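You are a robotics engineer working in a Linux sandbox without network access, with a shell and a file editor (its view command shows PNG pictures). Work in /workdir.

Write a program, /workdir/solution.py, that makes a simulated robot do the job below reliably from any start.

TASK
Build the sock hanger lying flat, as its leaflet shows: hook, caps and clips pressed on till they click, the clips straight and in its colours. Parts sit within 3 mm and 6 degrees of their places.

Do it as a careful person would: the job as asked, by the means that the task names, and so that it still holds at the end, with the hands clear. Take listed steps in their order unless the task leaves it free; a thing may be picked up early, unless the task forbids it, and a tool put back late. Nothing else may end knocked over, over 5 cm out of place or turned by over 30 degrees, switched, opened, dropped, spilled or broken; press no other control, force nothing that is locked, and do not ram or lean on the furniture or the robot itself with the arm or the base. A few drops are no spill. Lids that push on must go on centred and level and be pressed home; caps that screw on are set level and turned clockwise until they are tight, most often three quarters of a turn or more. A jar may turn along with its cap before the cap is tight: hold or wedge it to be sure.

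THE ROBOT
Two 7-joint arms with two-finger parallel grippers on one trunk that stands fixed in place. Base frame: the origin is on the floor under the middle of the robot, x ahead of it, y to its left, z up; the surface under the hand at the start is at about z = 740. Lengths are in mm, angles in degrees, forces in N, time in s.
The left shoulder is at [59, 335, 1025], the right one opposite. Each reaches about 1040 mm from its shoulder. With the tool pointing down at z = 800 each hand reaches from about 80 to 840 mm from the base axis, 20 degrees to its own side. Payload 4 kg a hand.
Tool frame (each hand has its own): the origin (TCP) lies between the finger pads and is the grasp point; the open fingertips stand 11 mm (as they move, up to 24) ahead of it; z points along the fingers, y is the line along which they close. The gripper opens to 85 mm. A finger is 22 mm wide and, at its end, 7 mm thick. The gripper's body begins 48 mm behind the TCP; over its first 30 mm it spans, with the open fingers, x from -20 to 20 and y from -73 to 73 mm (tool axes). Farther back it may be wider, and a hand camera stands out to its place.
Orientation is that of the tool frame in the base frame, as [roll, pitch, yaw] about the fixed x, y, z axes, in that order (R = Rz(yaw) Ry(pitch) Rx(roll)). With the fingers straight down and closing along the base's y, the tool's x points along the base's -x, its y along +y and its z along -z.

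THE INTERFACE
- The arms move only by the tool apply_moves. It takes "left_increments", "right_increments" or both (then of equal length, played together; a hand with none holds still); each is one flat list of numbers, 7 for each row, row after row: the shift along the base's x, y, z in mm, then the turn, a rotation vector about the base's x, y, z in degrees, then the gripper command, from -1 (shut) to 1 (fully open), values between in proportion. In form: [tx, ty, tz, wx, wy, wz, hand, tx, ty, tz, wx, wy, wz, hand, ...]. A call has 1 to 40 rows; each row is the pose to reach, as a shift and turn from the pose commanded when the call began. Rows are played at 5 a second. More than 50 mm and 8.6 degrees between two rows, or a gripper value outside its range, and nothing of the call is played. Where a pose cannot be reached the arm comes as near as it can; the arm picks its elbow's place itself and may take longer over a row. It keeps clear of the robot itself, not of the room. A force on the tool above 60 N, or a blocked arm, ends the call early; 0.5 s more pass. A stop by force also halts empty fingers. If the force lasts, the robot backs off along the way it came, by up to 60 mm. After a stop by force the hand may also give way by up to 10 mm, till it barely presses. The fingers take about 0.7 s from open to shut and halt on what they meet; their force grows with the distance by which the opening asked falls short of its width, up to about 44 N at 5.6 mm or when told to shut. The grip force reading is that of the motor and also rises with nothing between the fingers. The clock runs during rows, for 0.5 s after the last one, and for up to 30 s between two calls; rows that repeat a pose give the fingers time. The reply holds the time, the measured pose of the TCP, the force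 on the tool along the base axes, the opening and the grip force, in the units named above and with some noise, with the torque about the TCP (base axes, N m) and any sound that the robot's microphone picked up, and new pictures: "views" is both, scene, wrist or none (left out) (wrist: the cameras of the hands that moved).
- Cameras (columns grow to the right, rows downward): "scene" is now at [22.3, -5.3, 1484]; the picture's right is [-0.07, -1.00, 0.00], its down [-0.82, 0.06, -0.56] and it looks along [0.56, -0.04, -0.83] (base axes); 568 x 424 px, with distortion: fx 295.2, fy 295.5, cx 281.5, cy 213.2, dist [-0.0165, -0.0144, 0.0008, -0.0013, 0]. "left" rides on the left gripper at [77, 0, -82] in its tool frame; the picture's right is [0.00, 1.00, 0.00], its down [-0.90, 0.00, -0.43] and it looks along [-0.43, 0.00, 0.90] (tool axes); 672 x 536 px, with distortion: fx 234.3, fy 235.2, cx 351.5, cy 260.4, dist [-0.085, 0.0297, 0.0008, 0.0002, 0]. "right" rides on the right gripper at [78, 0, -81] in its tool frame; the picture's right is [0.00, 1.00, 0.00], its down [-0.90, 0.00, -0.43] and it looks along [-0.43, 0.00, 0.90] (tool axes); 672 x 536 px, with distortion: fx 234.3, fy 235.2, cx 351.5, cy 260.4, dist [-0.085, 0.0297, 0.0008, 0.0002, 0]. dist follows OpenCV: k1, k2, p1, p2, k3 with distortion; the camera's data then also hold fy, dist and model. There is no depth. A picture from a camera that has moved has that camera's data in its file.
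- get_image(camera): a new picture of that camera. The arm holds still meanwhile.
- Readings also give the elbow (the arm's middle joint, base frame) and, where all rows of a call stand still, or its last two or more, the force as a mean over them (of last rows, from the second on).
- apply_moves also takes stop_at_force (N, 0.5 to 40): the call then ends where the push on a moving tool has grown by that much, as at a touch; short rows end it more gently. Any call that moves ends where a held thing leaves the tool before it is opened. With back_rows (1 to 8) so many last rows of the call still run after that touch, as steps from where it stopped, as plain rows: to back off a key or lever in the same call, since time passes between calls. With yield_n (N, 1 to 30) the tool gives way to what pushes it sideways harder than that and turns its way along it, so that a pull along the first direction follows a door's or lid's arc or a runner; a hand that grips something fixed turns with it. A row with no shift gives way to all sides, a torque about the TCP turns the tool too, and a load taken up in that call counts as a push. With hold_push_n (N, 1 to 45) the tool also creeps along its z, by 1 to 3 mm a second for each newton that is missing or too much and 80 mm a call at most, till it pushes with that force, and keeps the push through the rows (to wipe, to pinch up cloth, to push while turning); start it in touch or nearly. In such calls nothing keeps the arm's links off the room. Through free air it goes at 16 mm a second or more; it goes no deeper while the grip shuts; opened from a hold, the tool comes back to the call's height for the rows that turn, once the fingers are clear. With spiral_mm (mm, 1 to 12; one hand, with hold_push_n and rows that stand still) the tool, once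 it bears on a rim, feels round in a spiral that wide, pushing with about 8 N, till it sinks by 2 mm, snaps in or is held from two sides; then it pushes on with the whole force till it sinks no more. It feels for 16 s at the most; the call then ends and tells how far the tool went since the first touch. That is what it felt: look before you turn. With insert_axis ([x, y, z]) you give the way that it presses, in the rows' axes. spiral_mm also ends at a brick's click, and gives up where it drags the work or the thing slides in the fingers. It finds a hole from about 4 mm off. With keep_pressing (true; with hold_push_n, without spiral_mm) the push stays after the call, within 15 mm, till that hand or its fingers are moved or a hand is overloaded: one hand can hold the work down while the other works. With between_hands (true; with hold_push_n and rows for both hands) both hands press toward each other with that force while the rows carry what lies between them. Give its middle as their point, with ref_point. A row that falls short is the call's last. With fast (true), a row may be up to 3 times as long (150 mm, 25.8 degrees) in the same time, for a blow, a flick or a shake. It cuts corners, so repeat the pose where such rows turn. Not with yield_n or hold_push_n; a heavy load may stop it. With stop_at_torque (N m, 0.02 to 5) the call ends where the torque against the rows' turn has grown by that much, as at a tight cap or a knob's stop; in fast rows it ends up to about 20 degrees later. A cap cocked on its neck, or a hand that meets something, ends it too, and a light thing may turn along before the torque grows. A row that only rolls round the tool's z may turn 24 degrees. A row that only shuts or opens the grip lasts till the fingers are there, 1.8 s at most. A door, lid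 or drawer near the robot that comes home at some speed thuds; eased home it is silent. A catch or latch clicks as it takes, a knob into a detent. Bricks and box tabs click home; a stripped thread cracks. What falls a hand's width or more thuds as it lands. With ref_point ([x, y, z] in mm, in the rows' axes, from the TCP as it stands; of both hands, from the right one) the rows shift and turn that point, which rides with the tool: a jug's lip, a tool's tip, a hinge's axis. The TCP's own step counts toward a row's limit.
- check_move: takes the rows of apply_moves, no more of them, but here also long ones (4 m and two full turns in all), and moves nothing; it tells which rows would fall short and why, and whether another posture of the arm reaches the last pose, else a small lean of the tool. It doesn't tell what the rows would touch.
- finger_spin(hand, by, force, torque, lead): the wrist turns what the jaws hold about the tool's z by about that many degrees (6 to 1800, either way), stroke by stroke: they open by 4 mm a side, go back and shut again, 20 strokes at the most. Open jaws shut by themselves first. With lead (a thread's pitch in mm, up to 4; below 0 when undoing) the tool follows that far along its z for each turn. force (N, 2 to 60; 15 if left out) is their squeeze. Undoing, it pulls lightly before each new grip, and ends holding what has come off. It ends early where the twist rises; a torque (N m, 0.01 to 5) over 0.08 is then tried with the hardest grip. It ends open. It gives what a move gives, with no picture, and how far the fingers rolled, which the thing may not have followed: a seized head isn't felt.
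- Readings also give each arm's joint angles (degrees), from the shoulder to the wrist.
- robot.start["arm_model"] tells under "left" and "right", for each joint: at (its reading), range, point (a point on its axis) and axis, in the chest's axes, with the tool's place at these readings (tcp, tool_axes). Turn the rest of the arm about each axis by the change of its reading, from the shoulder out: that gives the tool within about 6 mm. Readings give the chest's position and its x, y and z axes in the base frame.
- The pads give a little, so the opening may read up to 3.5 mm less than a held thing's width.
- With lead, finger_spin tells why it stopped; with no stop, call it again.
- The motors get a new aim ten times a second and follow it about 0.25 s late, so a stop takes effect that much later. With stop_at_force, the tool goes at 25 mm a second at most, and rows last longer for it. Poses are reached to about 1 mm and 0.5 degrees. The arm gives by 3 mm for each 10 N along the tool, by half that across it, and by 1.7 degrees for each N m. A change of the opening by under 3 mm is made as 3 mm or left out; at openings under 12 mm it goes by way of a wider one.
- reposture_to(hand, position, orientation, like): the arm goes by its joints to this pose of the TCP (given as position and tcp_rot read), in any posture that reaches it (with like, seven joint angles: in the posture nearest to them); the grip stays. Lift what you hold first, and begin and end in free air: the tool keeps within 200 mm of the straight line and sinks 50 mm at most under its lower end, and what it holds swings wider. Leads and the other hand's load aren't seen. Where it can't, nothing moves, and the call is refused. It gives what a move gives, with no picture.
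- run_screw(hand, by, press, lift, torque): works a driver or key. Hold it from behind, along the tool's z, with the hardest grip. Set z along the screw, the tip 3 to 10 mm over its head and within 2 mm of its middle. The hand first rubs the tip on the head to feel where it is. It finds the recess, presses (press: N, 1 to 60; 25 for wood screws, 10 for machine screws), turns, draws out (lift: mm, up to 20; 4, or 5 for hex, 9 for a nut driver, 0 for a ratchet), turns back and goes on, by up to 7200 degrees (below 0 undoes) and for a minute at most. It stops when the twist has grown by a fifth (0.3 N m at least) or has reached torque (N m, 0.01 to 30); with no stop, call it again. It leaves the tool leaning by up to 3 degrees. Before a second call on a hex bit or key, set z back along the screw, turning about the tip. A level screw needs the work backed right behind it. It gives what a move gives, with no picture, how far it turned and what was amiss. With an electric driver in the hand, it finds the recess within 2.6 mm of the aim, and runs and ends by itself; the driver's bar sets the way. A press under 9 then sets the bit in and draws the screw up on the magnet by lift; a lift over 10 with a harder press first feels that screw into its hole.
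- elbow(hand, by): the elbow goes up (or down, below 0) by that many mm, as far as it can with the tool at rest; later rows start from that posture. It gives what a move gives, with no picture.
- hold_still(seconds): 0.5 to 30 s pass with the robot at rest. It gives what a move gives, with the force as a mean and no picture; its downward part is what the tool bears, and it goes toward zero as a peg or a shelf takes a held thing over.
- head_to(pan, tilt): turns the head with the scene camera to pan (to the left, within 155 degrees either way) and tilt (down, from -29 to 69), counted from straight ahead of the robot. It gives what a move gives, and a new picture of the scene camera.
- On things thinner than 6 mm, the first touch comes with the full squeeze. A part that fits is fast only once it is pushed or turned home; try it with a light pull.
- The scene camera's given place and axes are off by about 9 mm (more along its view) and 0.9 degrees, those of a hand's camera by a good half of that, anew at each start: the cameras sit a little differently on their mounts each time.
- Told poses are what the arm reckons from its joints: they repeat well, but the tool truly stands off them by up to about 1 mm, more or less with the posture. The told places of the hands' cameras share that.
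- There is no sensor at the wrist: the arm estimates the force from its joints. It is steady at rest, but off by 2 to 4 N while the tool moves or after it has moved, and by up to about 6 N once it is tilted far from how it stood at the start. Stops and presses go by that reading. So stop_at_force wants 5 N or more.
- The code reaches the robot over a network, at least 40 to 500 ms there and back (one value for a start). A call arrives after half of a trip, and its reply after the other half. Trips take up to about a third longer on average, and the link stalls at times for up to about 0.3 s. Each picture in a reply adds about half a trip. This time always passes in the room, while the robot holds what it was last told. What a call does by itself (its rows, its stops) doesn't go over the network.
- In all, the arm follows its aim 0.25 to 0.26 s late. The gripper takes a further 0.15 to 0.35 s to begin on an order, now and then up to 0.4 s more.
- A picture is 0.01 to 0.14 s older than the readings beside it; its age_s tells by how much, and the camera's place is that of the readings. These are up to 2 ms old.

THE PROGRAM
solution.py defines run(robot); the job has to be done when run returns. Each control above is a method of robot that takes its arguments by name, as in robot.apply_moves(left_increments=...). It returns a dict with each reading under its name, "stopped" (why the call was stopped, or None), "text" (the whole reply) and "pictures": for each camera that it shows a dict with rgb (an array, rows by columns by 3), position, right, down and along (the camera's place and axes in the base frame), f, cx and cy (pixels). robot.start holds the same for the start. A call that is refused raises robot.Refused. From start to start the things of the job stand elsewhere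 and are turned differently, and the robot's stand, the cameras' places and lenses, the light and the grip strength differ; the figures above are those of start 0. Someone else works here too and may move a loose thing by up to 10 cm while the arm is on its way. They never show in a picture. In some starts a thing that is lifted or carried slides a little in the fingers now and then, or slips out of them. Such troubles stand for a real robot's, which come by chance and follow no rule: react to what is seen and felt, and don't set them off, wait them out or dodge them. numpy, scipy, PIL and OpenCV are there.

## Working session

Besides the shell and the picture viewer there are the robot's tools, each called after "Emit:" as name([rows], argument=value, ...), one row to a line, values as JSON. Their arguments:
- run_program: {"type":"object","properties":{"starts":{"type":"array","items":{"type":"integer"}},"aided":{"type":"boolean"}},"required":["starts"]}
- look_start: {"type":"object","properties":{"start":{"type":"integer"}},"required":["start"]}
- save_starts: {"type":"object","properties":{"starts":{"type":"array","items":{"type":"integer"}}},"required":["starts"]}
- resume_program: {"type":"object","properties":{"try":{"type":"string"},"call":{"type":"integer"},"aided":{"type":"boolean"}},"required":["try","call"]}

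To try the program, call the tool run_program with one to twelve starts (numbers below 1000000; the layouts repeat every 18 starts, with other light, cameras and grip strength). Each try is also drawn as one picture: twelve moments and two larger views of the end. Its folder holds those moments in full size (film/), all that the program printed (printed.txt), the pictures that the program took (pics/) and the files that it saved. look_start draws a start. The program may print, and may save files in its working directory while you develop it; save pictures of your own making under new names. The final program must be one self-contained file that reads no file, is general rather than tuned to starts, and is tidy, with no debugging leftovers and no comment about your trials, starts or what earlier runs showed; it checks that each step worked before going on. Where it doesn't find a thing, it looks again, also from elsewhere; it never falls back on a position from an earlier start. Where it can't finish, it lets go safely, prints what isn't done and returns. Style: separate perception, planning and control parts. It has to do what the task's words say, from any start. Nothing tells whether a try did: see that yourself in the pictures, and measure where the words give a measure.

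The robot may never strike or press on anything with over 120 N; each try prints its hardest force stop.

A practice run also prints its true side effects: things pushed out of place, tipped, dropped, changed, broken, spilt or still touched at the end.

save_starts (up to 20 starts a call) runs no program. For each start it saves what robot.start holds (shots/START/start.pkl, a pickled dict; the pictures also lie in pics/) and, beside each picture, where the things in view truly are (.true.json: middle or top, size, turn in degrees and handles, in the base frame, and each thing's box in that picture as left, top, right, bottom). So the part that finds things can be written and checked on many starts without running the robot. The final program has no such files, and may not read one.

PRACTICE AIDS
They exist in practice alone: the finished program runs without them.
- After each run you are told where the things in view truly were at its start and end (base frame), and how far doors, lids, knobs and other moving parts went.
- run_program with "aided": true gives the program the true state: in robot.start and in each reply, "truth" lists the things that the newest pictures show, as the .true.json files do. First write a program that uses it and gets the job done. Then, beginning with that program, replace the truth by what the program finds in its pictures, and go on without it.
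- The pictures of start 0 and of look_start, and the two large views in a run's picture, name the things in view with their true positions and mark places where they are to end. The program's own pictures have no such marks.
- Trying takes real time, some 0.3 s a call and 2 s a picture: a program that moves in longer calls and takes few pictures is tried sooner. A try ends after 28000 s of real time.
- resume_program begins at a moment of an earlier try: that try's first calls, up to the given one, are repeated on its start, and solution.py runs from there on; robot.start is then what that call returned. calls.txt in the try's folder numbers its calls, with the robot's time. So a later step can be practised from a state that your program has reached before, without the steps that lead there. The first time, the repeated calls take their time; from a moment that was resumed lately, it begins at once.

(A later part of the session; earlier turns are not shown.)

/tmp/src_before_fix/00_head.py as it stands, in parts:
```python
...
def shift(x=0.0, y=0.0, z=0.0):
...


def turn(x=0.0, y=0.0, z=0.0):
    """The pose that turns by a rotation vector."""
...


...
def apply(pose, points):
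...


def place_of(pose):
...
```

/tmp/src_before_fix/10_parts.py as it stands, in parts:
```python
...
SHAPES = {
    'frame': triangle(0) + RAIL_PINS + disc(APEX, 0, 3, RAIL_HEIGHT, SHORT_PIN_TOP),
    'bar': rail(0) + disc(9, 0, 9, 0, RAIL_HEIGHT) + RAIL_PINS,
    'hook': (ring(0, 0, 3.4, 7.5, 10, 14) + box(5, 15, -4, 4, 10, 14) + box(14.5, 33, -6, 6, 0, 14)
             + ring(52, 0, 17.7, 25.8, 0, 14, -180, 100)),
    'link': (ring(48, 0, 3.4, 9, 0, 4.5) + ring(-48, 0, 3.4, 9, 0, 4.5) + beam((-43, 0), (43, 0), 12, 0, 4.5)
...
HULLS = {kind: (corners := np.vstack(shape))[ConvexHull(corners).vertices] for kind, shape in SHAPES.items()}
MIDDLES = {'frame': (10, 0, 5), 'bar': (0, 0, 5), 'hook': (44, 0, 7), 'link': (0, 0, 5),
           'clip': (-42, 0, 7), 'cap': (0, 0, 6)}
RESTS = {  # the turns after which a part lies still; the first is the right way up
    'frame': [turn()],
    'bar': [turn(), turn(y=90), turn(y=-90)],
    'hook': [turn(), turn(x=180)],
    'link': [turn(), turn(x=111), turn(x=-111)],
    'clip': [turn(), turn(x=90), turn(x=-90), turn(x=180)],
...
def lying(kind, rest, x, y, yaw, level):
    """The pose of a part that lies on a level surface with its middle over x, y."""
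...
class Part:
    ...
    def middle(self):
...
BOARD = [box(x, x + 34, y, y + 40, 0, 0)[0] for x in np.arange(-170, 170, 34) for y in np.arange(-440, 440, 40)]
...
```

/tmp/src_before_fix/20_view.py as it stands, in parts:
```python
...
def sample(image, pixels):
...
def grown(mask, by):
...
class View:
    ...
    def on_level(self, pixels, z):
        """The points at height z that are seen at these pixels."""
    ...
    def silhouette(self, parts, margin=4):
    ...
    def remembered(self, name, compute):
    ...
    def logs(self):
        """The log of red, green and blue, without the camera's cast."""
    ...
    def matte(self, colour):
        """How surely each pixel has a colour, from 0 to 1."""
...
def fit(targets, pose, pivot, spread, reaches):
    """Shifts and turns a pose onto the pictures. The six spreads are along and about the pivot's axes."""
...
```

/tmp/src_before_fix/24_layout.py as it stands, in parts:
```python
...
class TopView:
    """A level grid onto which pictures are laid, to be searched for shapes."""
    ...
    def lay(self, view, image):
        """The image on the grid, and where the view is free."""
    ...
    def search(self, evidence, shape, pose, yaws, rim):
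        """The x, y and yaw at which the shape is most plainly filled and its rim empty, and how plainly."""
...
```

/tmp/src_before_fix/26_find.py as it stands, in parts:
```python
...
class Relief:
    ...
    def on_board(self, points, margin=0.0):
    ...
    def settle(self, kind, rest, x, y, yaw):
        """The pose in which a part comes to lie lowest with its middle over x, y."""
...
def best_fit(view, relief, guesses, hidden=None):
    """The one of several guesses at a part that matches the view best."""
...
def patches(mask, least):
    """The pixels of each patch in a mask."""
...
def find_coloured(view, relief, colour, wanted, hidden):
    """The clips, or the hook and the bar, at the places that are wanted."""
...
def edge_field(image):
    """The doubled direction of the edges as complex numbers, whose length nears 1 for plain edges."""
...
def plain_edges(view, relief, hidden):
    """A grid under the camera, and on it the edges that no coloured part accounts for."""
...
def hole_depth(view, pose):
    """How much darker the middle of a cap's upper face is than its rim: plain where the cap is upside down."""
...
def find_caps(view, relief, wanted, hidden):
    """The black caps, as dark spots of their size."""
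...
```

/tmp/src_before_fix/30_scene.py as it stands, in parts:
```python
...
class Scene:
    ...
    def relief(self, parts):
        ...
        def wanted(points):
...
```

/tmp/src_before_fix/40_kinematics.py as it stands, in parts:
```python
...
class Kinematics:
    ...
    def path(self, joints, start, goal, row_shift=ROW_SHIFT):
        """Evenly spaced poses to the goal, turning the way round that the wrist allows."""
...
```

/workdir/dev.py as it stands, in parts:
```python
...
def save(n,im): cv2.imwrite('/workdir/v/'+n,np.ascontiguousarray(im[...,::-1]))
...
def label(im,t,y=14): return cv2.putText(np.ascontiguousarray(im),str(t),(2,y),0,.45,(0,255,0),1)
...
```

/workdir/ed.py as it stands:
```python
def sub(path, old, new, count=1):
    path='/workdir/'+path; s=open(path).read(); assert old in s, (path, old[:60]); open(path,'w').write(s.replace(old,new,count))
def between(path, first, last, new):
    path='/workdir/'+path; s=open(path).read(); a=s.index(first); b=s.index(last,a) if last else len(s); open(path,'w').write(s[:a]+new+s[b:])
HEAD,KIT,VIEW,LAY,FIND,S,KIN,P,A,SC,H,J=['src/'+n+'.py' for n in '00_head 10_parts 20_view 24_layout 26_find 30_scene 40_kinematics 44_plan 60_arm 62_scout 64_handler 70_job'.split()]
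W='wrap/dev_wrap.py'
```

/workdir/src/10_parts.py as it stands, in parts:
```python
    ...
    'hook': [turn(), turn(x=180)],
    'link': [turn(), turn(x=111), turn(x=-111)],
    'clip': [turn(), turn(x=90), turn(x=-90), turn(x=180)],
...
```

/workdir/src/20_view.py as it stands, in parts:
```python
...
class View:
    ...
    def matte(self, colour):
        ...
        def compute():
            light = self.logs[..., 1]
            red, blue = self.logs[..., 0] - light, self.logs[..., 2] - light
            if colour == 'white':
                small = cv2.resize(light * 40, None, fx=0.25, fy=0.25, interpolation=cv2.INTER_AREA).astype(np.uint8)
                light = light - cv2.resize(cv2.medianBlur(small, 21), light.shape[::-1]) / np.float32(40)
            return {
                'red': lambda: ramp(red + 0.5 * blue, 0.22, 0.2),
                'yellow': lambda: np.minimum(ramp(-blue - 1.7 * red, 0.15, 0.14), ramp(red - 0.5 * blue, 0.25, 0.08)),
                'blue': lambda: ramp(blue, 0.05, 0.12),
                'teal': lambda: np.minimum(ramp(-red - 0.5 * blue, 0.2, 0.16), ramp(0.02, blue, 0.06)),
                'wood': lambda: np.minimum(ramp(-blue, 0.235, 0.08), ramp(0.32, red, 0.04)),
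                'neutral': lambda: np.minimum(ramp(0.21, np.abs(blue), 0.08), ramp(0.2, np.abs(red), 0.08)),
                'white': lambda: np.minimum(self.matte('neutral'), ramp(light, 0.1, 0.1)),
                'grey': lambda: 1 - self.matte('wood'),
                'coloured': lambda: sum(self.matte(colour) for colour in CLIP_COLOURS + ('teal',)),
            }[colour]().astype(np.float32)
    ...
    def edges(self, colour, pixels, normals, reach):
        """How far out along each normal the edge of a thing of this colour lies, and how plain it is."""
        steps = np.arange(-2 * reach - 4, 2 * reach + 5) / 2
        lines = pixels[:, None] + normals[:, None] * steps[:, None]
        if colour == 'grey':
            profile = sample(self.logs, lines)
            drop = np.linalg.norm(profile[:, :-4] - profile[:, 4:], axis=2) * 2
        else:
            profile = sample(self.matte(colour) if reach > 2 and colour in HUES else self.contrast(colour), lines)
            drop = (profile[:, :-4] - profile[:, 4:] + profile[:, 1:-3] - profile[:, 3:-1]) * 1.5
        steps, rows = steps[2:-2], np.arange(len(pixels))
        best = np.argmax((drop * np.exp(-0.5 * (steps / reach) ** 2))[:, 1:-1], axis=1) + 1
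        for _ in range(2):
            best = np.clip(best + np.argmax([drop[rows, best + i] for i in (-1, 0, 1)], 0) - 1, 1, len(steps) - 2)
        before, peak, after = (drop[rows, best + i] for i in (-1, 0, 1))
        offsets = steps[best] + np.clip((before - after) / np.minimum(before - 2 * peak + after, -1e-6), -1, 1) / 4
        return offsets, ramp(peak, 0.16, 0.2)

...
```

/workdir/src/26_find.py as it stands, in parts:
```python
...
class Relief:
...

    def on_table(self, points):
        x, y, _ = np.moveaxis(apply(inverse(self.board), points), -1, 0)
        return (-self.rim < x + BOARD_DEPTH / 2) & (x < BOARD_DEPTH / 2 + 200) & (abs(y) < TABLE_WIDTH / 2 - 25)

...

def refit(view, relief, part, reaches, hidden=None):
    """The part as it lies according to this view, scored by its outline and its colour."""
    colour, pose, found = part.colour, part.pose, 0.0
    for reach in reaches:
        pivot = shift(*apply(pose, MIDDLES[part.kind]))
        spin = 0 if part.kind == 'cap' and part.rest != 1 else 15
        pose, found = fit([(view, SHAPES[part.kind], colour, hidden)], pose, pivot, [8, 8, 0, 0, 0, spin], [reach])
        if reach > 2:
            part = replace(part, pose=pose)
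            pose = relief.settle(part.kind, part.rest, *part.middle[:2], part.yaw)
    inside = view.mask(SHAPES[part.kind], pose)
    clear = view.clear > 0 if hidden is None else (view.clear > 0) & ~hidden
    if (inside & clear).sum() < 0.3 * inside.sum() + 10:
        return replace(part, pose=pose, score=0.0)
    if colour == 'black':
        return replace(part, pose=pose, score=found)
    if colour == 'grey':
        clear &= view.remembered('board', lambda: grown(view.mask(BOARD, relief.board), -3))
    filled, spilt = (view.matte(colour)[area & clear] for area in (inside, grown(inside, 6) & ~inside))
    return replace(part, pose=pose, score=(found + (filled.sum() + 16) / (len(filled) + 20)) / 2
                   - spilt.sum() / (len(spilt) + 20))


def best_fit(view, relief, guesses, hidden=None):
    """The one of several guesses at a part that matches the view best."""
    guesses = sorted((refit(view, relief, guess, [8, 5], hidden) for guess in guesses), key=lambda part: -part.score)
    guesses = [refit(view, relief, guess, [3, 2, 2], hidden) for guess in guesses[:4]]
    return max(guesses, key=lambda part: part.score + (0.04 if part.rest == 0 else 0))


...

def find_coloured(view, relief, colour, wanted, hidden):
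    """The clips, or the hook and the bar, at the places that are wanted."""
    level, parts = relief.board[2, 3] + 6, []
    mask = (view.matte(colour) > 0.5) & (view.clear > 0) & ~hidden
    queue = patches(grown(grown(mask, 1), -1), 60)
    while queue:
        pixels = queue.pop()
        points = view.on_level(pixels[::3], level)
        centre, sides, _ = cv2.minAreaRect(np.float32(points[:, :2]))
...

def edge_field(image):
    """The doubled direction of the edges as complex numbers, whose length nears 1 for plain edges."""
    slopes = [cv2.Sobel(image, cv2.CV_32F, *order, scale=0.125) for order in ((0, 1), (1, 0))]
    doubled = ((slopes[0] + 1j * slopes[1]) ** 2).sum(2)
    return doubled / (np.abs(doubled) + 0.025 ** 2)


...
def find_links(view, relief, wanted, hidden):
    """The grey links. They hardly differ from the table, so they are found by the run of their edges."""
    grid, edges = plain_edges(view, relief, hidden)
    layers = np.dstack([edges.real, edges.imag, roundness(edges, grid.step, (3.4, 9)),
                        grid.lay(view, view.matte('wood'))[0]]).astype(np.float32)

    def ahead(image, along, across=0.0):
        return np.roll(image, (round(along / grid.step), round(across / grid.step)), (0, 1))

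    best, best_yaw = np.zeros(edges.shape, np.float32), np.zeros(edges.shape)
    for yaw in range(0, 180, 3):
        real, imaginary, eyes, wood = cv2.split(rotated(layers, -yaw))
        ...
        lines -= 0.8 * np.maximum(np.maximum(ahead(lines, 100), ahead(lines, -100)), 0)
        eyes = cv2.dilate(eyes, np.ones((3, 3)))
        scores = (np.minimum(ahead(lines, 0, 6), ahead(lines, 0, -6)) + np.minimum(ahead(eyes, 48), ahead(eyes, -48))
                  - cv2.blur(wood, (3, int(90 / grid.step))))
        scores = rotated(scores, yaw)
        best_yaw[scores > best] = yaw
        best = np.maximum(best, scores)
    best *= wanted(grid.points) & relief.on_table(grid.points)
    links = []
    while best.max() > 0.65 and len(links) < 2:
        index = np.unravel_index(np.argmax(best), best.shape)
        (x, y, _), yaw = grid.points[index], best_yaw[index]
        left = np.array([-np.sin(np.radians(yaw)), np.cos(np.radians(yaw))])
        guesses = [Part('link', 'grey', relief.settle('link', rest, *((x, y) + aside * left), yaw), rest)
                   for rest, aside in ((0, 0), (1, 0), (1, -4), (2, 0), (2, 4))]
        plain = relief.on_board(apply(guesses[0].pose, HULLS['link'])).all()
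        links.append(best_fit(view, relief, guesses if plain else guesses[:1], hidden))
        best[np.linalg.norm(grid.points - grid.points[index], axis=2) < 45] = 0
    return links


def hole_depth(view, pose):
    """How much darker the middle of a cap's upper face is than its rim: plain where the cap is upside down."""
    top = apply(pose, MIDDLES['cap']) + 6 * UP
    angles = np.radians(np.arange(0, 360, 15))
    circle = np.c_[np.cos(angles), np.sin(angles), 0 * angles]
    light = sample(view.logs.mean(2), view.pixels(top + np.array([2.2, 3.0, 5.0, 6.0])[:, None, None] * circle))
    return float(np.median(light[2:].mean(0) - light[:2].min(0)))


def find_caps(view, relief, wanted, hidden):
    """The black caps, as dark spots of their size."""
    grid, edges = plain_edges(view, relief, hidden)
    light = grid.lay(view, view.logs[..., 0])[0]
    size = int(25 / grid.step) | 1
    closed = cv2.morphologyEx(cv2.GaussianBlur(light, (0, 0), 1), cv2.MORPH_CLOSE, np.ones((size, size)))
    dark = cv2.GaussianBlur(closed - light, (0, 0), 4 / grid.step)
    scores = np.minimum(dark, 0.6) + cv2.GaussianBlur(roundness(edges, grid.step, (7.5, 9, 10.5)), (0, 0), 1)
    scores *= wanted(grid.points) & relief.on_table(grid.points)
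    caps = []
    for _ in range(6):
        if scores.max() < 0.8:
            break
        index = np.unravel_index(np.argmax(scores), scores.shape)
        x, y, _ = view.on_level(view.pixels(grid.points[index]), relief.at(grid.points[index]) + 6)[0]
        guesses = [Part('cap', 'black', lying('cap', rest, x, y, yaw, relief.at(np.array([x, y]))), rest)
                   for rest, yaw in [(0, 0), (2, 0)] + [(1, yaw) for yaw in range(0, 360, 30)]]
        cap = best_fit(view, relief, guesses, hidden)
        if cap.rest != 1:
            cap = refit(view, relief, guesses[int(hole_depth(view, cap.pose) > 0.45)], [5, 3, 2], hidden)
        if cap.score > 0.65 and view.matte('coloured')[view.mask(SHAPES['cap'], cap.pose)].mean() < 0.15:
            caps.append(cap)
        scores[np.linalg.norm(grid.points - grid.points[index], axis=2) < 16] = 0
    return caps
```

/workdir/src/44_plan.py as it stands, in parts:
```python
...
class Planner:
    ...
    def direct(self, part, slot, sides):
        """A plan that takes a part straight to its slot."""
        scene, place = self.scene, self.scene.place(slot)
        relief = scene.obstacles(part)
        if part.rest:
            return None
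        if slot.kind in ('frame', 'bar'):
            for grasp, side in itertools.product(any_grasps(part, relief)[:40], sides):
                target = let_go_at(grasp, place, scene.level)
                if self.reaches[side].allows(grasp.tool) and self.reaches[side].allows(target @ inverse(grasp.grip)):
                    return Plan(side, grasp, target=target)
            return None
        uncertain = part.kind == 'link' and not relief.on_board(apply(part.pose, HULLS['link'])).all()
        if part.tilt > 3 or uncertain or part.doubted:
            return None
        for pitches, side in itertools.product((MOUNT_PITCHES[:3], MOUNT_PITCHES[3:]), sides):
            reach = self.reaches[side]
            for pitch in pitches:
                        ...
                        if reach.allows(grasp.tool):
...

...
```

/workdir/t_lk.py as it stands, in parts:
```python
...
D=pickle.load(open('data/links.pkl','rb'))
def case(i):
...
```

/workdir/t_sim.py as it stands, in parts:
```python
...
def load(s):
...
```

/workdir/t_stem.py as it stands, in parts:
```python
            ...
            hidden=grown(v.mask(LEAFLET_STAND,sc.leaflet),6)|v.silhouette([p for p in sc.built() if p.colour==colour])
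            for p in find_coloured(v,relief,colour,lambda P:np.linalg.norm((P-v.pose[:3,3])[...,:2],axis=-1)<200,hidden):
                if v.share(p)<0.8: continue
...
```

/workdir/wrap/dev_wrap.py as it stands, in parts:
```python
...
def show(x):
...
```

```bash
cd /workdir && cat > /tmp/e1.py <<'EOF'
from ed import *
sub(KIT,"'link': [turn(), turn(x=111), turn(x=-111)],","'link': [turn(), turn(x=111), turn(x=180)],")
sub(VIEW,"""            profile = sample(self.logs, lines)
            drop = np.linalg.norm(profile[:, :-4] - profile[:, 4:], axis=2) * 2
""","""            profile, wood = sample(self.logs, lines), sample(self.matte('wood'), lines)
            drop = np.where(wood.max(1, keepdims=True) > 0.7, wood[:, 4:] - wood[:, :-4],
                            np.linalg.norm(profile[:, :-4] - profile[:, 4:], axis=2) * 2)
""")
sub(VIEW,"""                'grey': lambda: 1 - self.matte('wood'),
""","""                'grey': lambda: np.maximum(0, 1 - self.matte('wood') - self.matte('coloured')),
""")
between(FIND,"def refit(","def best_fit(",'''def telling(view, relief, colour, hidden):
    """The pixels at which a colour would show. Grey does so only against the board."""
    clear = (view.clear > 0) & ~hidden
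    if colour == 'grey':
        clear &= view.remembered('board', lambda: grown(view.mask(BOARD, relief.board), -3))
    return clear


def refit(view, relief, part, reaches, hidden):
    """The part as it lies according to this view, scored by its outline and its colour."""
    colour, pose, found = part.colour, part.pose, 0.0
    for reach in reaches:
        pivot = shift(*apply(pose, MIDDLES[part.kind]))
        spin = 0 if part.kind == 'cap' and part.rest != 1 else 15
        pose, found = fit([(view, SHAPES[part.kind], colour, hidden)], pose, pivot, [8, 8, 0, 0, 0, spin], [reach])
        if reach > 2:
            part = replace(part, pose=pose)
            pose = relief.settle(part.kind, part.rest, *part.middle[:2], part.yaw)
    inside = view.mask(SHAPES[part.kind], pose)
    if (inside & (view.clear > 0) & ~hidden).sum() < 0.3 * inside.sum() + 10:
        return replace(part, pose=pose, score=0.0)
    if colour == 'black':
        return replace(part, pose=pose, score=found)
    clear = telling(view, relief, colour, hidden)
    filled, spilt = (view.matte(colour)[area & clear] for area in (inside, grown(inside, 6) & ~inside))
    return replace(part, pose=pose, score=(found + (filled.sum() + 16) / (len(filled) + 20)) / 2
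                   - spilt.sum() / (len(spilt) + 20))


''')
sub(FIND,"def best_fit(view, relief, guesses, hidden=None):","def best_fit(view, relief, guesses, hidden):")
between(FIND,"def find_coloured(","def edge_field(",'''def stem_depth(view, clip):
    """How much darker a flat-lying clip's stem is than the wings beside it: plain where the clip is upside down."""
    along = np.linspace(-38, -29, 7)
    wing = 4.7 + (along + 44) * 2.65 / 31
    lines = [np.c_[along, across, np.full(7, 0 if clip.rest else 14)] for across in (0 * wing, wing, -wing)]
    stem, *wings = sample(view.logs.max(2), view.pixels(apply(clip.pose, lines))).mean(1)
    return float(min(wings) - stem)


def match_patch(view, relief, kind, colour, evidence, grid, hidden):
    """The part that best explains a patch of colour."""
    guesses, yaws = [], np.arange(0, 360, 3 if kind == 'bar' else 8)
    for rest in range(len(RESTS[kind])):
        flat = lying(kind, rest, 0, 0, 0, 0)
        if rest == 0 or kind == 'hook':
            axis = grid.search(evidence, SHAPES[kind], flat, yaws, 8)[0][2]
        for yaw in (axis,) if kind == 'hook' or (kind == 'link' and rest != 1) else (axis, axis + 180):
            place = grid.search(evidence, SHAPES[kind], flat, yaw + yaws[:5] - yaws[2], 8)[0]
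            guesses.append(Part(kind, colour, relief.settle(kind, rest, *place), rest))
    part = best_fit(view, relief, guesses, hidden)
    if kind == 'clip' and part.rest in (0, 3) and (rest := 3 * (stem_depth(view, part) > 0.25)) != part.rest:
        guess = Part(kind, colour, relief.settle(kind, rest, *part.middle[:2], part.yaw), rest)
        part = refit(view, relief, guess, [3, 2, 2], hidden)
    return part


def find_by_colour(view, relief, colour, wanted, hidden):
    """The clips, the hook and the bar, or the links on the board, at the places that are wanted."""
    level, parts = relief.board[2, 3] + 6, []
    clear = telling(view, relief, colour, hidden)
    mask = (view.matte(colour) > 0.5) & clear
    queue = patches(grown(grown(mask, 1), -1), 60)
    while queue:
        pixels = queue.pop()
        points = view.on_level(pixels[::3], level)
        centre, sides, _ = cv2.minAreaRect(np.float32(points[:, :2]))
        centre, length = np.r_[centre, level], max(sides)
        if not 45 < length < 420 or not relief.on_table(centre) or not wanted(points).any():
            continue
        kind = {'teal': 'bar' if length > 150 else 'hook', 'grey': 'link'}.get(colour, 'clip')
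        image = -np.float32(clear)
        image[pixels[:, 1], pixels[:, 0]] = 1
        grid = TopView(centre, [length / 2 + 25] * 2, 4 if kind == 'bar' else 2)
        part = match_patch(view, relief, kind, colour, np.multiply(*grid.lay(view, image)), grid, hidden)
        if part.score > (0.55 if kind == 'link' else 0.35):
            parts.append(part)
            queue += patches((image > 0) & ~grown(view.mask(SHAPES[kind], part.pose), 3), max(60, len(pixels) // 4))
    return parts


''')
sub(FIND,'''    """The grey links. They hardly differ from the table, so they are found by the run of their edges."""
    grid, edges = plain_edges(view, relief, hidden)
''','''    """The grey links. They hardly differ from the table, so there they are found by the run of their edges."""
    links = [link for link in find_by_colour(view, relief, 'grey', wanted, hidden) if relief.bears(link)]
    hidden = hidden | view.silhouette(links)
    grid, edges = plain_edges(view, relief, hidden)
''')
between(FIND,"    links = []\n    while best.max()","def hole_depth(",'''    while best.max() > 0.65 and len(links) < 2:
        index = np.unravel_index(np.argmax(best), best.shape)
        guess = Part('link', 'grey', relief.settle('link', 0, *grid.points[index][:2], best_yaw[index]))
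        link = best_fit(view, relief, [guess], hidden)
        links += [link] * (not relief.bears(link))
        best[np.linalg.norm(grid.points - grid.points[index], axis=2) < 45] = 0
    return links


''')
sub(FIND,"    def on_table(self, points):",'''    def bears(self, part):
        """Whether a part lies wholly over the board."""
        return bool(self.on_board(apply(part.pose, HULLS[part.kind])).all())

    def on_table(self, points):''')
sub(S,"find_coloured(","find_by_colour(")
sub(P,"not relief.on_board(apply(part.pose, HULLS['link'])).all()","not relief.bears(part)")
EOF
python3 /tmp/e1.py && time python3 t_lk.py 2>&1 | cut -c1-900
```

```text
up board 2:r0/0.72/0.8 42:r0/0.83/0.2 44:r0/0.8/0.2 46:r0/0.8/0.9 48:r0/0.75/0.9 50:r0/0.82/0.3 52:r0/0.73/1.0 53:r0/0.81/0.3 55:r0/0.81/0.3 56:r0/0.82/0.7 58:r0/0.82/0.2 60:r0/0.84/0.9 62:r0/0.79/0.3 64:r0/0.81/0.3 66:r0/0.8/0.2
up off 43:r0/0.73/0.4 45:r0/0.73/0.3 47:r0/0.82/0.3 49:r0/0.72/0.8 51:r0/0.81/0.5 54:r0/0.87/0.1 57:r0/0.82/0.8 59:r0/0.88/1.0 61:r0/0.85/0.8 63:r0/0.76/0.9 65:r0/0.83/0.2
side board 4:r1/0.76/1.5 5:r1/0.72/2.0 6:r1/0.76/2.0 7:r1/0.8/1.6 8:r1/0.84/2.0 9:r1/0.78/1.8 10:r1/0.83/1.9 11:r1/0.83/1.7 12:r1/0.82/1.2 13:r1/0.77/2.0 14:r1/0.75/2.1 15:r1/0.83/2.2 16:r1/0.84/1.2 17:r1/0.81/1.8 18:r1/0.78/1.1 19:r1/0.86/1.8 20:r1/0.78/1.8 21:r1/0.85/1.3 22:r1/0.85/1.4 23:r1/0.8/1.1 24:- 25:r1/0.83/3.5(hid) 26:r1/0.8/1.8 27:r1/0.79/1.4 28:r1/0.79/1.6 29:- 30:r1/0.87/1.3 31:r1/0.8/1.6 32:r1/0.78/0.5(hid) 33:r1/0.79/1.1 34:r1/0.84/1.8 35:r1/0.86/1.5
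side off 0:r0/0.64/7.5 1:r0/0.71/0.4 3:r0/0.6/6.3
down board 36:r2/0.85/2.5 37:r0/0.83/2.5 38:r0/0.71/3.7 39:r0/0.83/1.8 40:r0/0.85/1.8 41:r2/0.79/1.6
down off 
real	0m27.837s
user	0m50.536s
sys	0m1.501s
```

```bash
cd /workdir && cat > /tmp/q.py <<'EOF'
import sys; sys.path.insert(0,'/workdir')
from t_lk import *
R=pickle.load(open('/tmp/lk.pkl','rb'))
ids=[0,1,3,24,29,36,37,38,39,40,41,44]
save('lk.png',grid([label(R[i][4],f'{i} {R[i][3]}') for i in ids],4))
for i in ids: print(i,D[i][:2],D[i][2]['centre'],D[i][2].get('tilt'),D[i][2]['yaw'])
for i in [36,37,38,39,40,41,42,44,46,48,50]:
    v,sc,relief,hidden,c,t=case(i)
    print(i,[ (r,round(refit(v,relief,Part('link','grey',relief.settle('link',r,c[0],c[1],t['yaw']+90),r),[8,5,3,2,2],hidden).score,2)) for r in (0,2)], 'cam',(place_of(v.pose)-c).round())
EOF
python3 /tmp/q.py
```

```text
0 ('019_start5', 130) [854.0, -494.0, 748.0] 111 1.0
1 ('019_start5', 143) [853.0, -495.0, 748.0] 111 1.0
3 ('019_start5', 180) [850.0, -495.0, 748.0] 111 1.0
24 ('019_start5', 1527) [549.0, -192.0, 757.0] 111 -33.0
29 ('019_start5', 1570) [551.0, -190.0, 757.0] 111 -28.0
36 ('019_start5', 2117) [650.0, -222.0, 757.0] 180 -74.0
37 ('019_start5', 2122) [650.0, -222.0, 757.0] 180 -74.0
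38 ('019_start5', 2146) [650.0, -222.0, 757.0] 180 -74.0
39 ('019_start5', 2148) [650.0, -222.0, 757.0] 180 -74.0
40 ('019_start5', 2154) [650.0, -222.0, 757.0] 180 -74.0
41 ('019_start5', 2170) [553.0, -353.0, 755.0] 180 119.0
44 ('019_start0', 198) [568.0, 381.0, 755.0] 0 -119.0
36 [(0, np.float32(0.84)), (2, np.float32(0.83))] cam [ 66.  11. 141.]
37 [(0, np.float32(0.83)), (2, np.float32(0.81))] cam [ 63.   3. 205.]
38 [(0, np.float32(0.74)), (2, np.float32(0.75))] cam [ 69. -26. 175.]
39 [(0, np.float32(0.83)), (2, np.float32(0.81))] cam [ 53.  19. 177.]
40 [(0, np.float32(0.85)), (2, np.float32(0.8))] cam [ 37.  13. 171.]
41 [(0, np.float32(0.6)), (2, np.float32(0.79))] cam [ 41.  28. 168.]
42 [(0, np.float32(0.83)), (2, np.float32(0.82))] cam [ 43.  -1. 189.]
44 [(0, np.float32(0.8)), (2, np.float32(0.76))] cam [ 40. -23. 180.]
46 [(0, np.float32(0.8)), (2, np.float32(0.76))] cam [ 43.   2. 168.]
48 [(0, np.float32(0.75)), (2, np.float32(0.74))] cam [ 45.  -1. 178.]
50 [(0, np.float32(0.82)), (2, np.float32(0.8))] cam [ 44.   4. 169.]
```

View /workdir/v/lk.png

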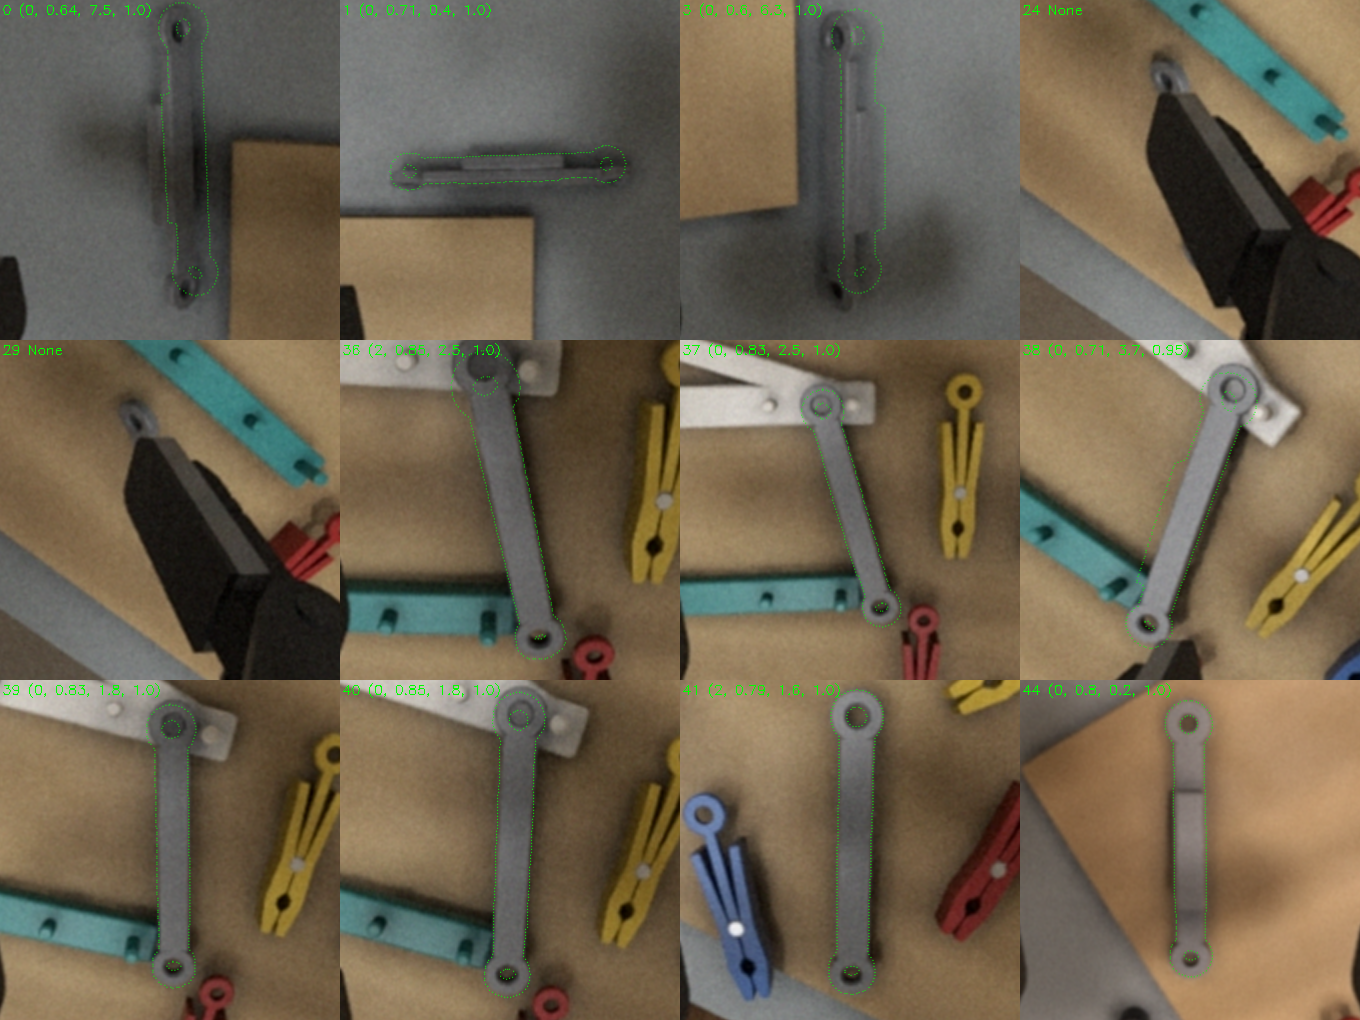

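```bash
cd /workdir && cat > /tmp/q.py <<'EOF'
import sys; sys.path.insert(0,'/workdir')
from t_lk import *
def step_depth(view, link):
    along=np.linspace(12,36,25)
    lines=[np.c_[s*along,0*along,np.full(25,0 if link.rest else 13)] for s in (1,-1)]
    light=sample(view.logs.mean(2),view.pixels(apply(link.pose,lines)))
    return np.round(np.abs(light[:,5:]-light[:,:-5]).max(1),2), np.round(light[:,:6].mean(1)-light[:,8:].min(1),2)
for i in range(len(D)):
    t=D[i][2]
    if 45<t.get('tilt',0)<150: continue
    v,sc,relief,hidden,c,t=case(i)
    out=[]
    for r in (0,2):
        p=refit(v,relief,Part('link','grey',relief.settle('link',r,c[0],c[1],t['yaw']+90),r),[8,5,3,2,2],hidden)
        out+=step_depth(v,p)
    print(i,t.get('tilt',0),relief.bears(p),*out,(place_of(v.pose)-c).round()[2])
EOF
python3 /tmp/q.py
```

```text
2 0 True [0.11 0.59] [-0.01  0.57] [0.11 0.6 ] [-0.01  0.59] 170.0
36 180 True [0.05 0.56] [0.04 0.6 ] [0.06 0.03] [0.04 0.04] 141.0
37 180 True [0.05 0.04] [-0.03  0.03] [0.05 0.03] [-0.02  0.01] 205.0
38 180 True [0.03 0.54] [0.02 0.56] [0.02 0.03] [0.02 0.03] 175.0
39 180 True [0.07 0.04] [0.08 0.02] [0.07 0.04] [0.09 0.01] 177.0
40 180 True [0.09 0.02] [0.11 0.02] [0.08 0.03] [0.09 0.03] 171.0
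41 180 True [0.05 0.14] [ 0.08 -0.08] [0.05 0.14] [ 0.08 -0.06] 168.0
42 0 True [0.43 0.13] [ 0.37 -0.09] [0.44 0.13] [ 0.38 -0.09] 189.0
43 0 False [0.56 0.2 ] [ 0.56 -0.04] [0.56 0.2 ] [ 0.56 -0.04] 181.0
44 0 True [0.4  0.18] [0.42 0.18] [0.39 0.18] [0.4  0.19] 180.0
45 0 False [0.19 0.19] [0.18 0.28] [0.19 0.19] [0.18 0.27] 174.0
46 0 True [0.46 0.13] [0.41 0.01] [0.46 0.14] [0.41 0.01] 168.0
47 0 False [0.17 0.64] [0.02 0.64] [0.17 0.61] [0.02 0.61] 177.0
48 0 True [0.13 0.48] [-0.01  0.42] [0.14 0.49] [-0.01  0.44] 178.0
49 7 False [0.25 0.32] [0.32 0.3 ] [0.26 0.34] [0.34 0.31] 169.0
50 0 True [0.2  0.46] [-0.07  0.37] [0.2  0.45] [-0.07  0.35] 169.0
51 5 False [0.16 0.46] [-0.05  0.4 ] [0.15 0.46] [-0.04  0.39] 180.0
52 0 True [0.17 0.47] [-0.04  0.36] [0.18 0.49] [-0.04  0.38] 180.0
53 0 True [0.37 0.13] [0.33 0.13] [0.36 0.14] [0.31 0.13] 168.0
54 0 False [0.15 0.63] [0.13 0.64] [0.15 0.65] [0.13 0.66] 177.0
55 0 True [0.34 0.3 ] [0.44 0.27] [0.33 0.29] [0.45 0.26] 176.0
56 0 True [0.22 0.38] [0.28 0.3 ] [0.23 0.35] [0.29 0.24] 190.0
57 23 False [0.37 0.15] [0.37 0.06] [0.45 0.18] [0.45 0.04] 171.0
58 0 True [0.43 0.15] [0.47 0.15] [0.42 0.15] [0.45 0.15] 172.0
59 0 False [0.43 0.19] [0.39 0.12] [0.43 0.2 ] [0.4  0.13] 180.0
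60 0 True [0.53 0.14] [0.49 0.03] [0.6  0.14] [0.55 0.01] 182.0
61 0 False [0.1 0.4] [-0.01  0.25] [0.1 0.4] [-0.03  0.27] 175.0
62 0 True [0.7  0.13] [0.68 0.07] [0.66 0.13] [0.65 0.07] 174.0
63 0 False [0.16 0.36] [0.03 0.3 ] [0.16 0.35] [0.04 0.31] 180.0
64 0 True [0.5  0.11] [ 0.46 -0.  ] [0.51 0.11] [ 0.46 -0.02] 184.0
65 0 False [0.42 0.15] [0.39 0.09] [0.41 0.15] [0.38 0.09] 171.0
66 0 True [0.13 0.52] [0.1  0.49] [0.14 0.55] [0.1  0.53] 171.0
```

```bash
cd /workdir && cat > /tmp/e2.py <<'EOF'
from ed import *
between(FIND,"def stem_depth(","def match_patch(",'''def seems_upside_down(view, part):
    """Tells by the shading of its upper face whether a part that was fitted upside down really lies so."""
    def light(x, y):
        return sample(view.logs.max(2), view.pixels(apply(part.pose, np.stack(np.broadcast_arrays(x, y, 0), -1))))

    if part.kind == 'cap':  # its hole is darker than its rim
        points = np.outer([2.2, 3.0, 5.0, 6.0], np.exp(1j * np.radians(np.arange(0, 360, 15))))
        circles = light(points.real, points.imag)
        return np.median(circles[2:].mean(0) - circles[:2].min(0)) > 0.45
    if part.kind == 'clip':  # its stem lies in the shade of its wings
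        along = np.linspace(-38, -29, 7)
        stem, *wings = light(along, np.outer([0, 1, -1], np.interp(along, (-44, -13), (4.7, 7.35)))).mean(1)
        return min(wings) - stem > 0.25
    halves = light(np.outer([1, -1], np.arange(12, 37)), 0)  # a link shows no dark step where its block ends
    return max(halves[:, :6].mean(1) - halves[:, 8:].min(1)) < 0.18


def which_way_up(view, relief, part, hidden):
    """Settles whether a part that lies flat is upright or upside down, which its outline hardly tells."""
    last = len(RESTS[part.kind]) - 1
    if part.kind in ('bar', 'hook') or 0 < part.rest < last:
        return part

    def fitted(rest):
        guess = replace(part, pose=relief.settle(part.kind, rest, *part.middle[:2], part.yaw), rest=rest)
        return part if rest == part.rest else refit(view, relief, guess, [5, 3, 2], hidden)

    flipped = fitted(last)
    return flipped if seems_upside_down(view, flipped) else fitted(0)


''')
between(FIND,"    part = best_fit(view, relief, guesses, hidden)\n    if kind == 'clip'","def find_by_colour(","""    return which_way_up(view, relief, best_fit(view, relief, guesses, hidden), hidden)


""")
between(FIND,"def hole_depth(","def find_caps(","")
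sub(FIND,"""        cap = best_fit(view, relief, guesses, hidden)
        if cap.rest != 1:
            cap = refit(view, relief, guesses[int(hole_depth(view, cap.pose) > 0.45)], [5, 3, 2], hidden)
""","""        cap = which_way_up(view, relief, best_fit(view, relief, guesses, hidden), hidden)
""")
EOF
python3 /tmp/e2.py && time python3 t_lk.py 2>&1 | cut -c1-900; cat > /tmp/q.py <<'EOF'
import sys; sys.path.insert(0,'/workdir')
from t_lk import *
for i in [0,1,3,43,45,47,49,51,54,57,59,61,63,65]:
    v,sc,relief,hidden,c,t=case(i)
    out=[]
    yaw=t['yaw']+90; left=np.array([-np.sin(np.radians(yaw)), np.cos(np.radians(yaw))])
    for r,y in ((0,yaw),(1,yaw),(1,yaw+180)):
        ps=[refit(v,relief,Part('link','grey',relief.settle('link',r,*(c[:2]+a*left),y),r),[8,5,3,2,2],hidden) for a in (-6,-3,0,3,6)]
        p=max(ps,key=lambda p:p.score); out.append(f'r{r} {p.score:.2f} {np.linalg.norm((apply(p.pose,[0,0,6.5])-c)[:2]):.1f}')
    print(i,t.get('tilt',0),*out,sep=' | ')
EOF
python3 /tmp/q.py; cat t_stem.py | head -30; ls t_*.py data | head -70
```

```text
up board 2:r0/0.72/0.8 42:r0/0.83/0.2 44:r0/0.8/0.2 46:r0/0.8/0.9 48:r0/0.75/0.9 50:r0/0.82/0.3 52:r0/0.73/1.0 53:r0/0.81/0.3 55:r0/0.81/0.3 56:r0/0.82/0.7 58:r0/0.82/0.2 60:r0/0.84/0.9 62:r0/0.79/0.3 64:r0/0.81/0.3 66:r0/0.8/0.2
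up off 43:r0/0.73/0.4 45:r0/0.73/0.3 47:r0/0.82/0.3 49:r0/0.72/0.8 51:r0/0.81/0.5 54:r0/0.87/0.1 57:r0/0.82/0.8 59:r0/0.88/1.0 61:r0/0.85/0.8 63:r0/0.76/0.9 65:r0/0.83/0.2
side board 4:r1/0.76/1.5 5:r1/0.72/2.0 6:r1/0.76/2.0 7:r1/0.8/1.6 8:r1/0.84/2.0 9:r1/0.78/1.8 10:r1/0.83/1.9 11:r1/0.83/1.7 12:r1/0.82/1.2 13:r1/0.77/2.0 14:r1/0.75/2.1 15:r1/0.83/2.2 16:r1/0.84/1.2 17:r1/0.81/1.8 18:r1/0.78/1.1 19:r1/0.86/1.8 20:r1/0.78/1.8 21:r1/0.85/1.3 22:r1/0.85/1.4 23:r1/0.8/1.1 24:- 25:r1/0.83/3.5(hid) 26:r1/0.8/1.8 27:r1/0.79/1.4 28:r1/0.79/1.6 29:- 30:r1/0.87/1.3 31:r1/0.8/1.6 32:r1/0.78/0.5(hid) 33:r1/0.79/1.1 34:r1/0.84/1.8 35:r1/0.86/1.5
side off 0:r0/0.64/7.5 1:r0/0.71/0.4 3:r0/0.6/6.3
down board 36:r2/0.85/2.5 37:r2/0.81/2.1 38:r2/0.77/3.0 39:r2/0.79/2.0 40:r2/0.8/2.0 41:r2/0.79/1.6
down off 
0 | 111 | r0 0.69 3.5 | r1 0.69 3.0 | r1 0.69 9.0
1 | 111 | r0 0.71 4.1 | r1 0.72 1.5 | r1 0.71 8.2
3 | 111 | r0 0.61 1.2 | r1 0.63 5.8 | r1 0.69 8.8
43 | 0 | r0 0.73 0.4 | r1 0.54 1.0 | r1 0.54 0.8
45 | 0 | r0 0.75 1.2 | r1 0.66 2.8 | r1 0.67 2.3
47 | 0 | r0 0.82 0.3 | r1 0.55 1.2 | r1 0.55 1.5
49 | 7 | r0 0.76 0.5 | r1 0.34 2.3 | r1 0.61 2.5
51 | 5 | r0 0.81 0.5 | r1 0.60 2.6 | r1 0.71 3.1
54 | 0 | r0 0.87 0.1 | r1 0.52 0.1 | r1 0.47 1.2
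57 | 23 | r0 0.82 0.9 | r1 0.50 1.0 | r1 0.64 1.6
59 | 0 | r0 0.89 1.0 | r1 0.53 3.4 | r1 0.48 0.8
61 | 0 | r0 0.86 0.8 | r1 0.43 1.5 | r1 0.44 1.1
63 | 0 | r0 0.76 0.9 | r1 0.67 2.4 | r1 0.64 2.8
65 | 0 | r0 0.83 0.2 | r1 0.44 1.3 | r1 0.39 1.0
from dev import *
def cue(view,pose):
    xs=np.linspace(-38,-29,7); ys=4.7+(xs+44)/31*2.65
    pts=np.array([[[x,s*y,14] for x,y in zip(xs,ys)] for s in (0,1,-1)])
    l=sample(view.logs.max(2),view.pixels(apply(pose,pts))).mean(1)
    return l[1:].min()-l[0], l[1:].mean()-l[0]
rows=[]
for run in sys.argv[1:]:
    Ls=[l for l in looks(run) if l['scene'] and l['scene']['leaflet'] is not None and l['truth']]
    seen=set()
    for l in Ls:
        key=tuple(np.round(l['tool'][:3,3]/12))+(sum(f for _,f in l['scene']['slots']),sum(t.get('tilt',0)>150 for t in l['truth']))
        if key in seen or l['held']: continue
        seen.add(key)
        v,sc,h=relook(run,l['n']); relief=sc.relief(sc.built())
        for colour in CLIP_COLOURS:
            hidden=grown(v.mask(LEAFLET_STAND,sc.leaflet),6)|v.silhouette([p for p in sc.built() if p.colour==colour])
            for p in find_coloured(v,relief,colour,lambda P:np.linalg.norm((P-v.pose[:3,3])[...,:2],axis=-1)<200,hidden):
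                if v.share(p)<0.8: continue
                ts=[t for t in v.truth if t['name']==colour+' hanger clip' and np.linalg.norm(np.array(t['centre'][:2])-apply(p.pose,[-34,0,7])[:2])<12]
                if not ts: continue
                up=p if p.rest==0 else refit(v,relief,Part('clip',colour,relief.settle('clip',0,*p.middle[:2],p.yaw)),[5,3,2],hidden)
                d=p.middle-v.pose[:3,3]
                rows.append((run,l['n'],colour,ts[0].get('tilt',0),p.rest,p.score,*cue(v,up.pose),np.linalg.norm(d),np.degrees(np.arctan2(np.hypot(*d[:2]),-d[2]))))
pickle.dump(rows,open(f'/tmp/stem_{sys.argv[1]}.pkl','wb'))
t_cal.py
t_cap.py
t_cap2.py
t_col.py
t_comp.py
t_crop.py
t_crop2.py
t_find.py
t_lay2.py
t_layout.py
t_leaf.py
t_link.py
t_lk.py
t_lk_data.py
t_ov.py
t_ov2.py
t_plan.py
t_shape.py
t_sim.py
t_stem.py
t_tmp.py
t_tmp2.py
t_track.py

data:
0.pkl
1.pkl
10.pkl
11.pkl
12.pkl
13.pkl
14.pkl
15.pkl
16.pkl
17.pkl
2.pkl
3.pkl
4.pkl
5.pkl
6.pkl
7.pkl
8.pkl
9.pkl
cal.pkl
lay.pkl
links.pkl
scene0.pkl
scene1.pkl
scene10.pkl
scene11.pkl
scene12.pkl
scene13.pkl
scene14.pkl
scene15.pkl
scene16.pkl
scene17.pkl
scene2.pkl
scene3.pkl
scene4.pkl
scene5.pkl
scene6.pkl
scene7.pkl
scene8.pkl
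scene9.pkl
real	0m28.202s
user	0m51.351s
sys	0m1.591s
```

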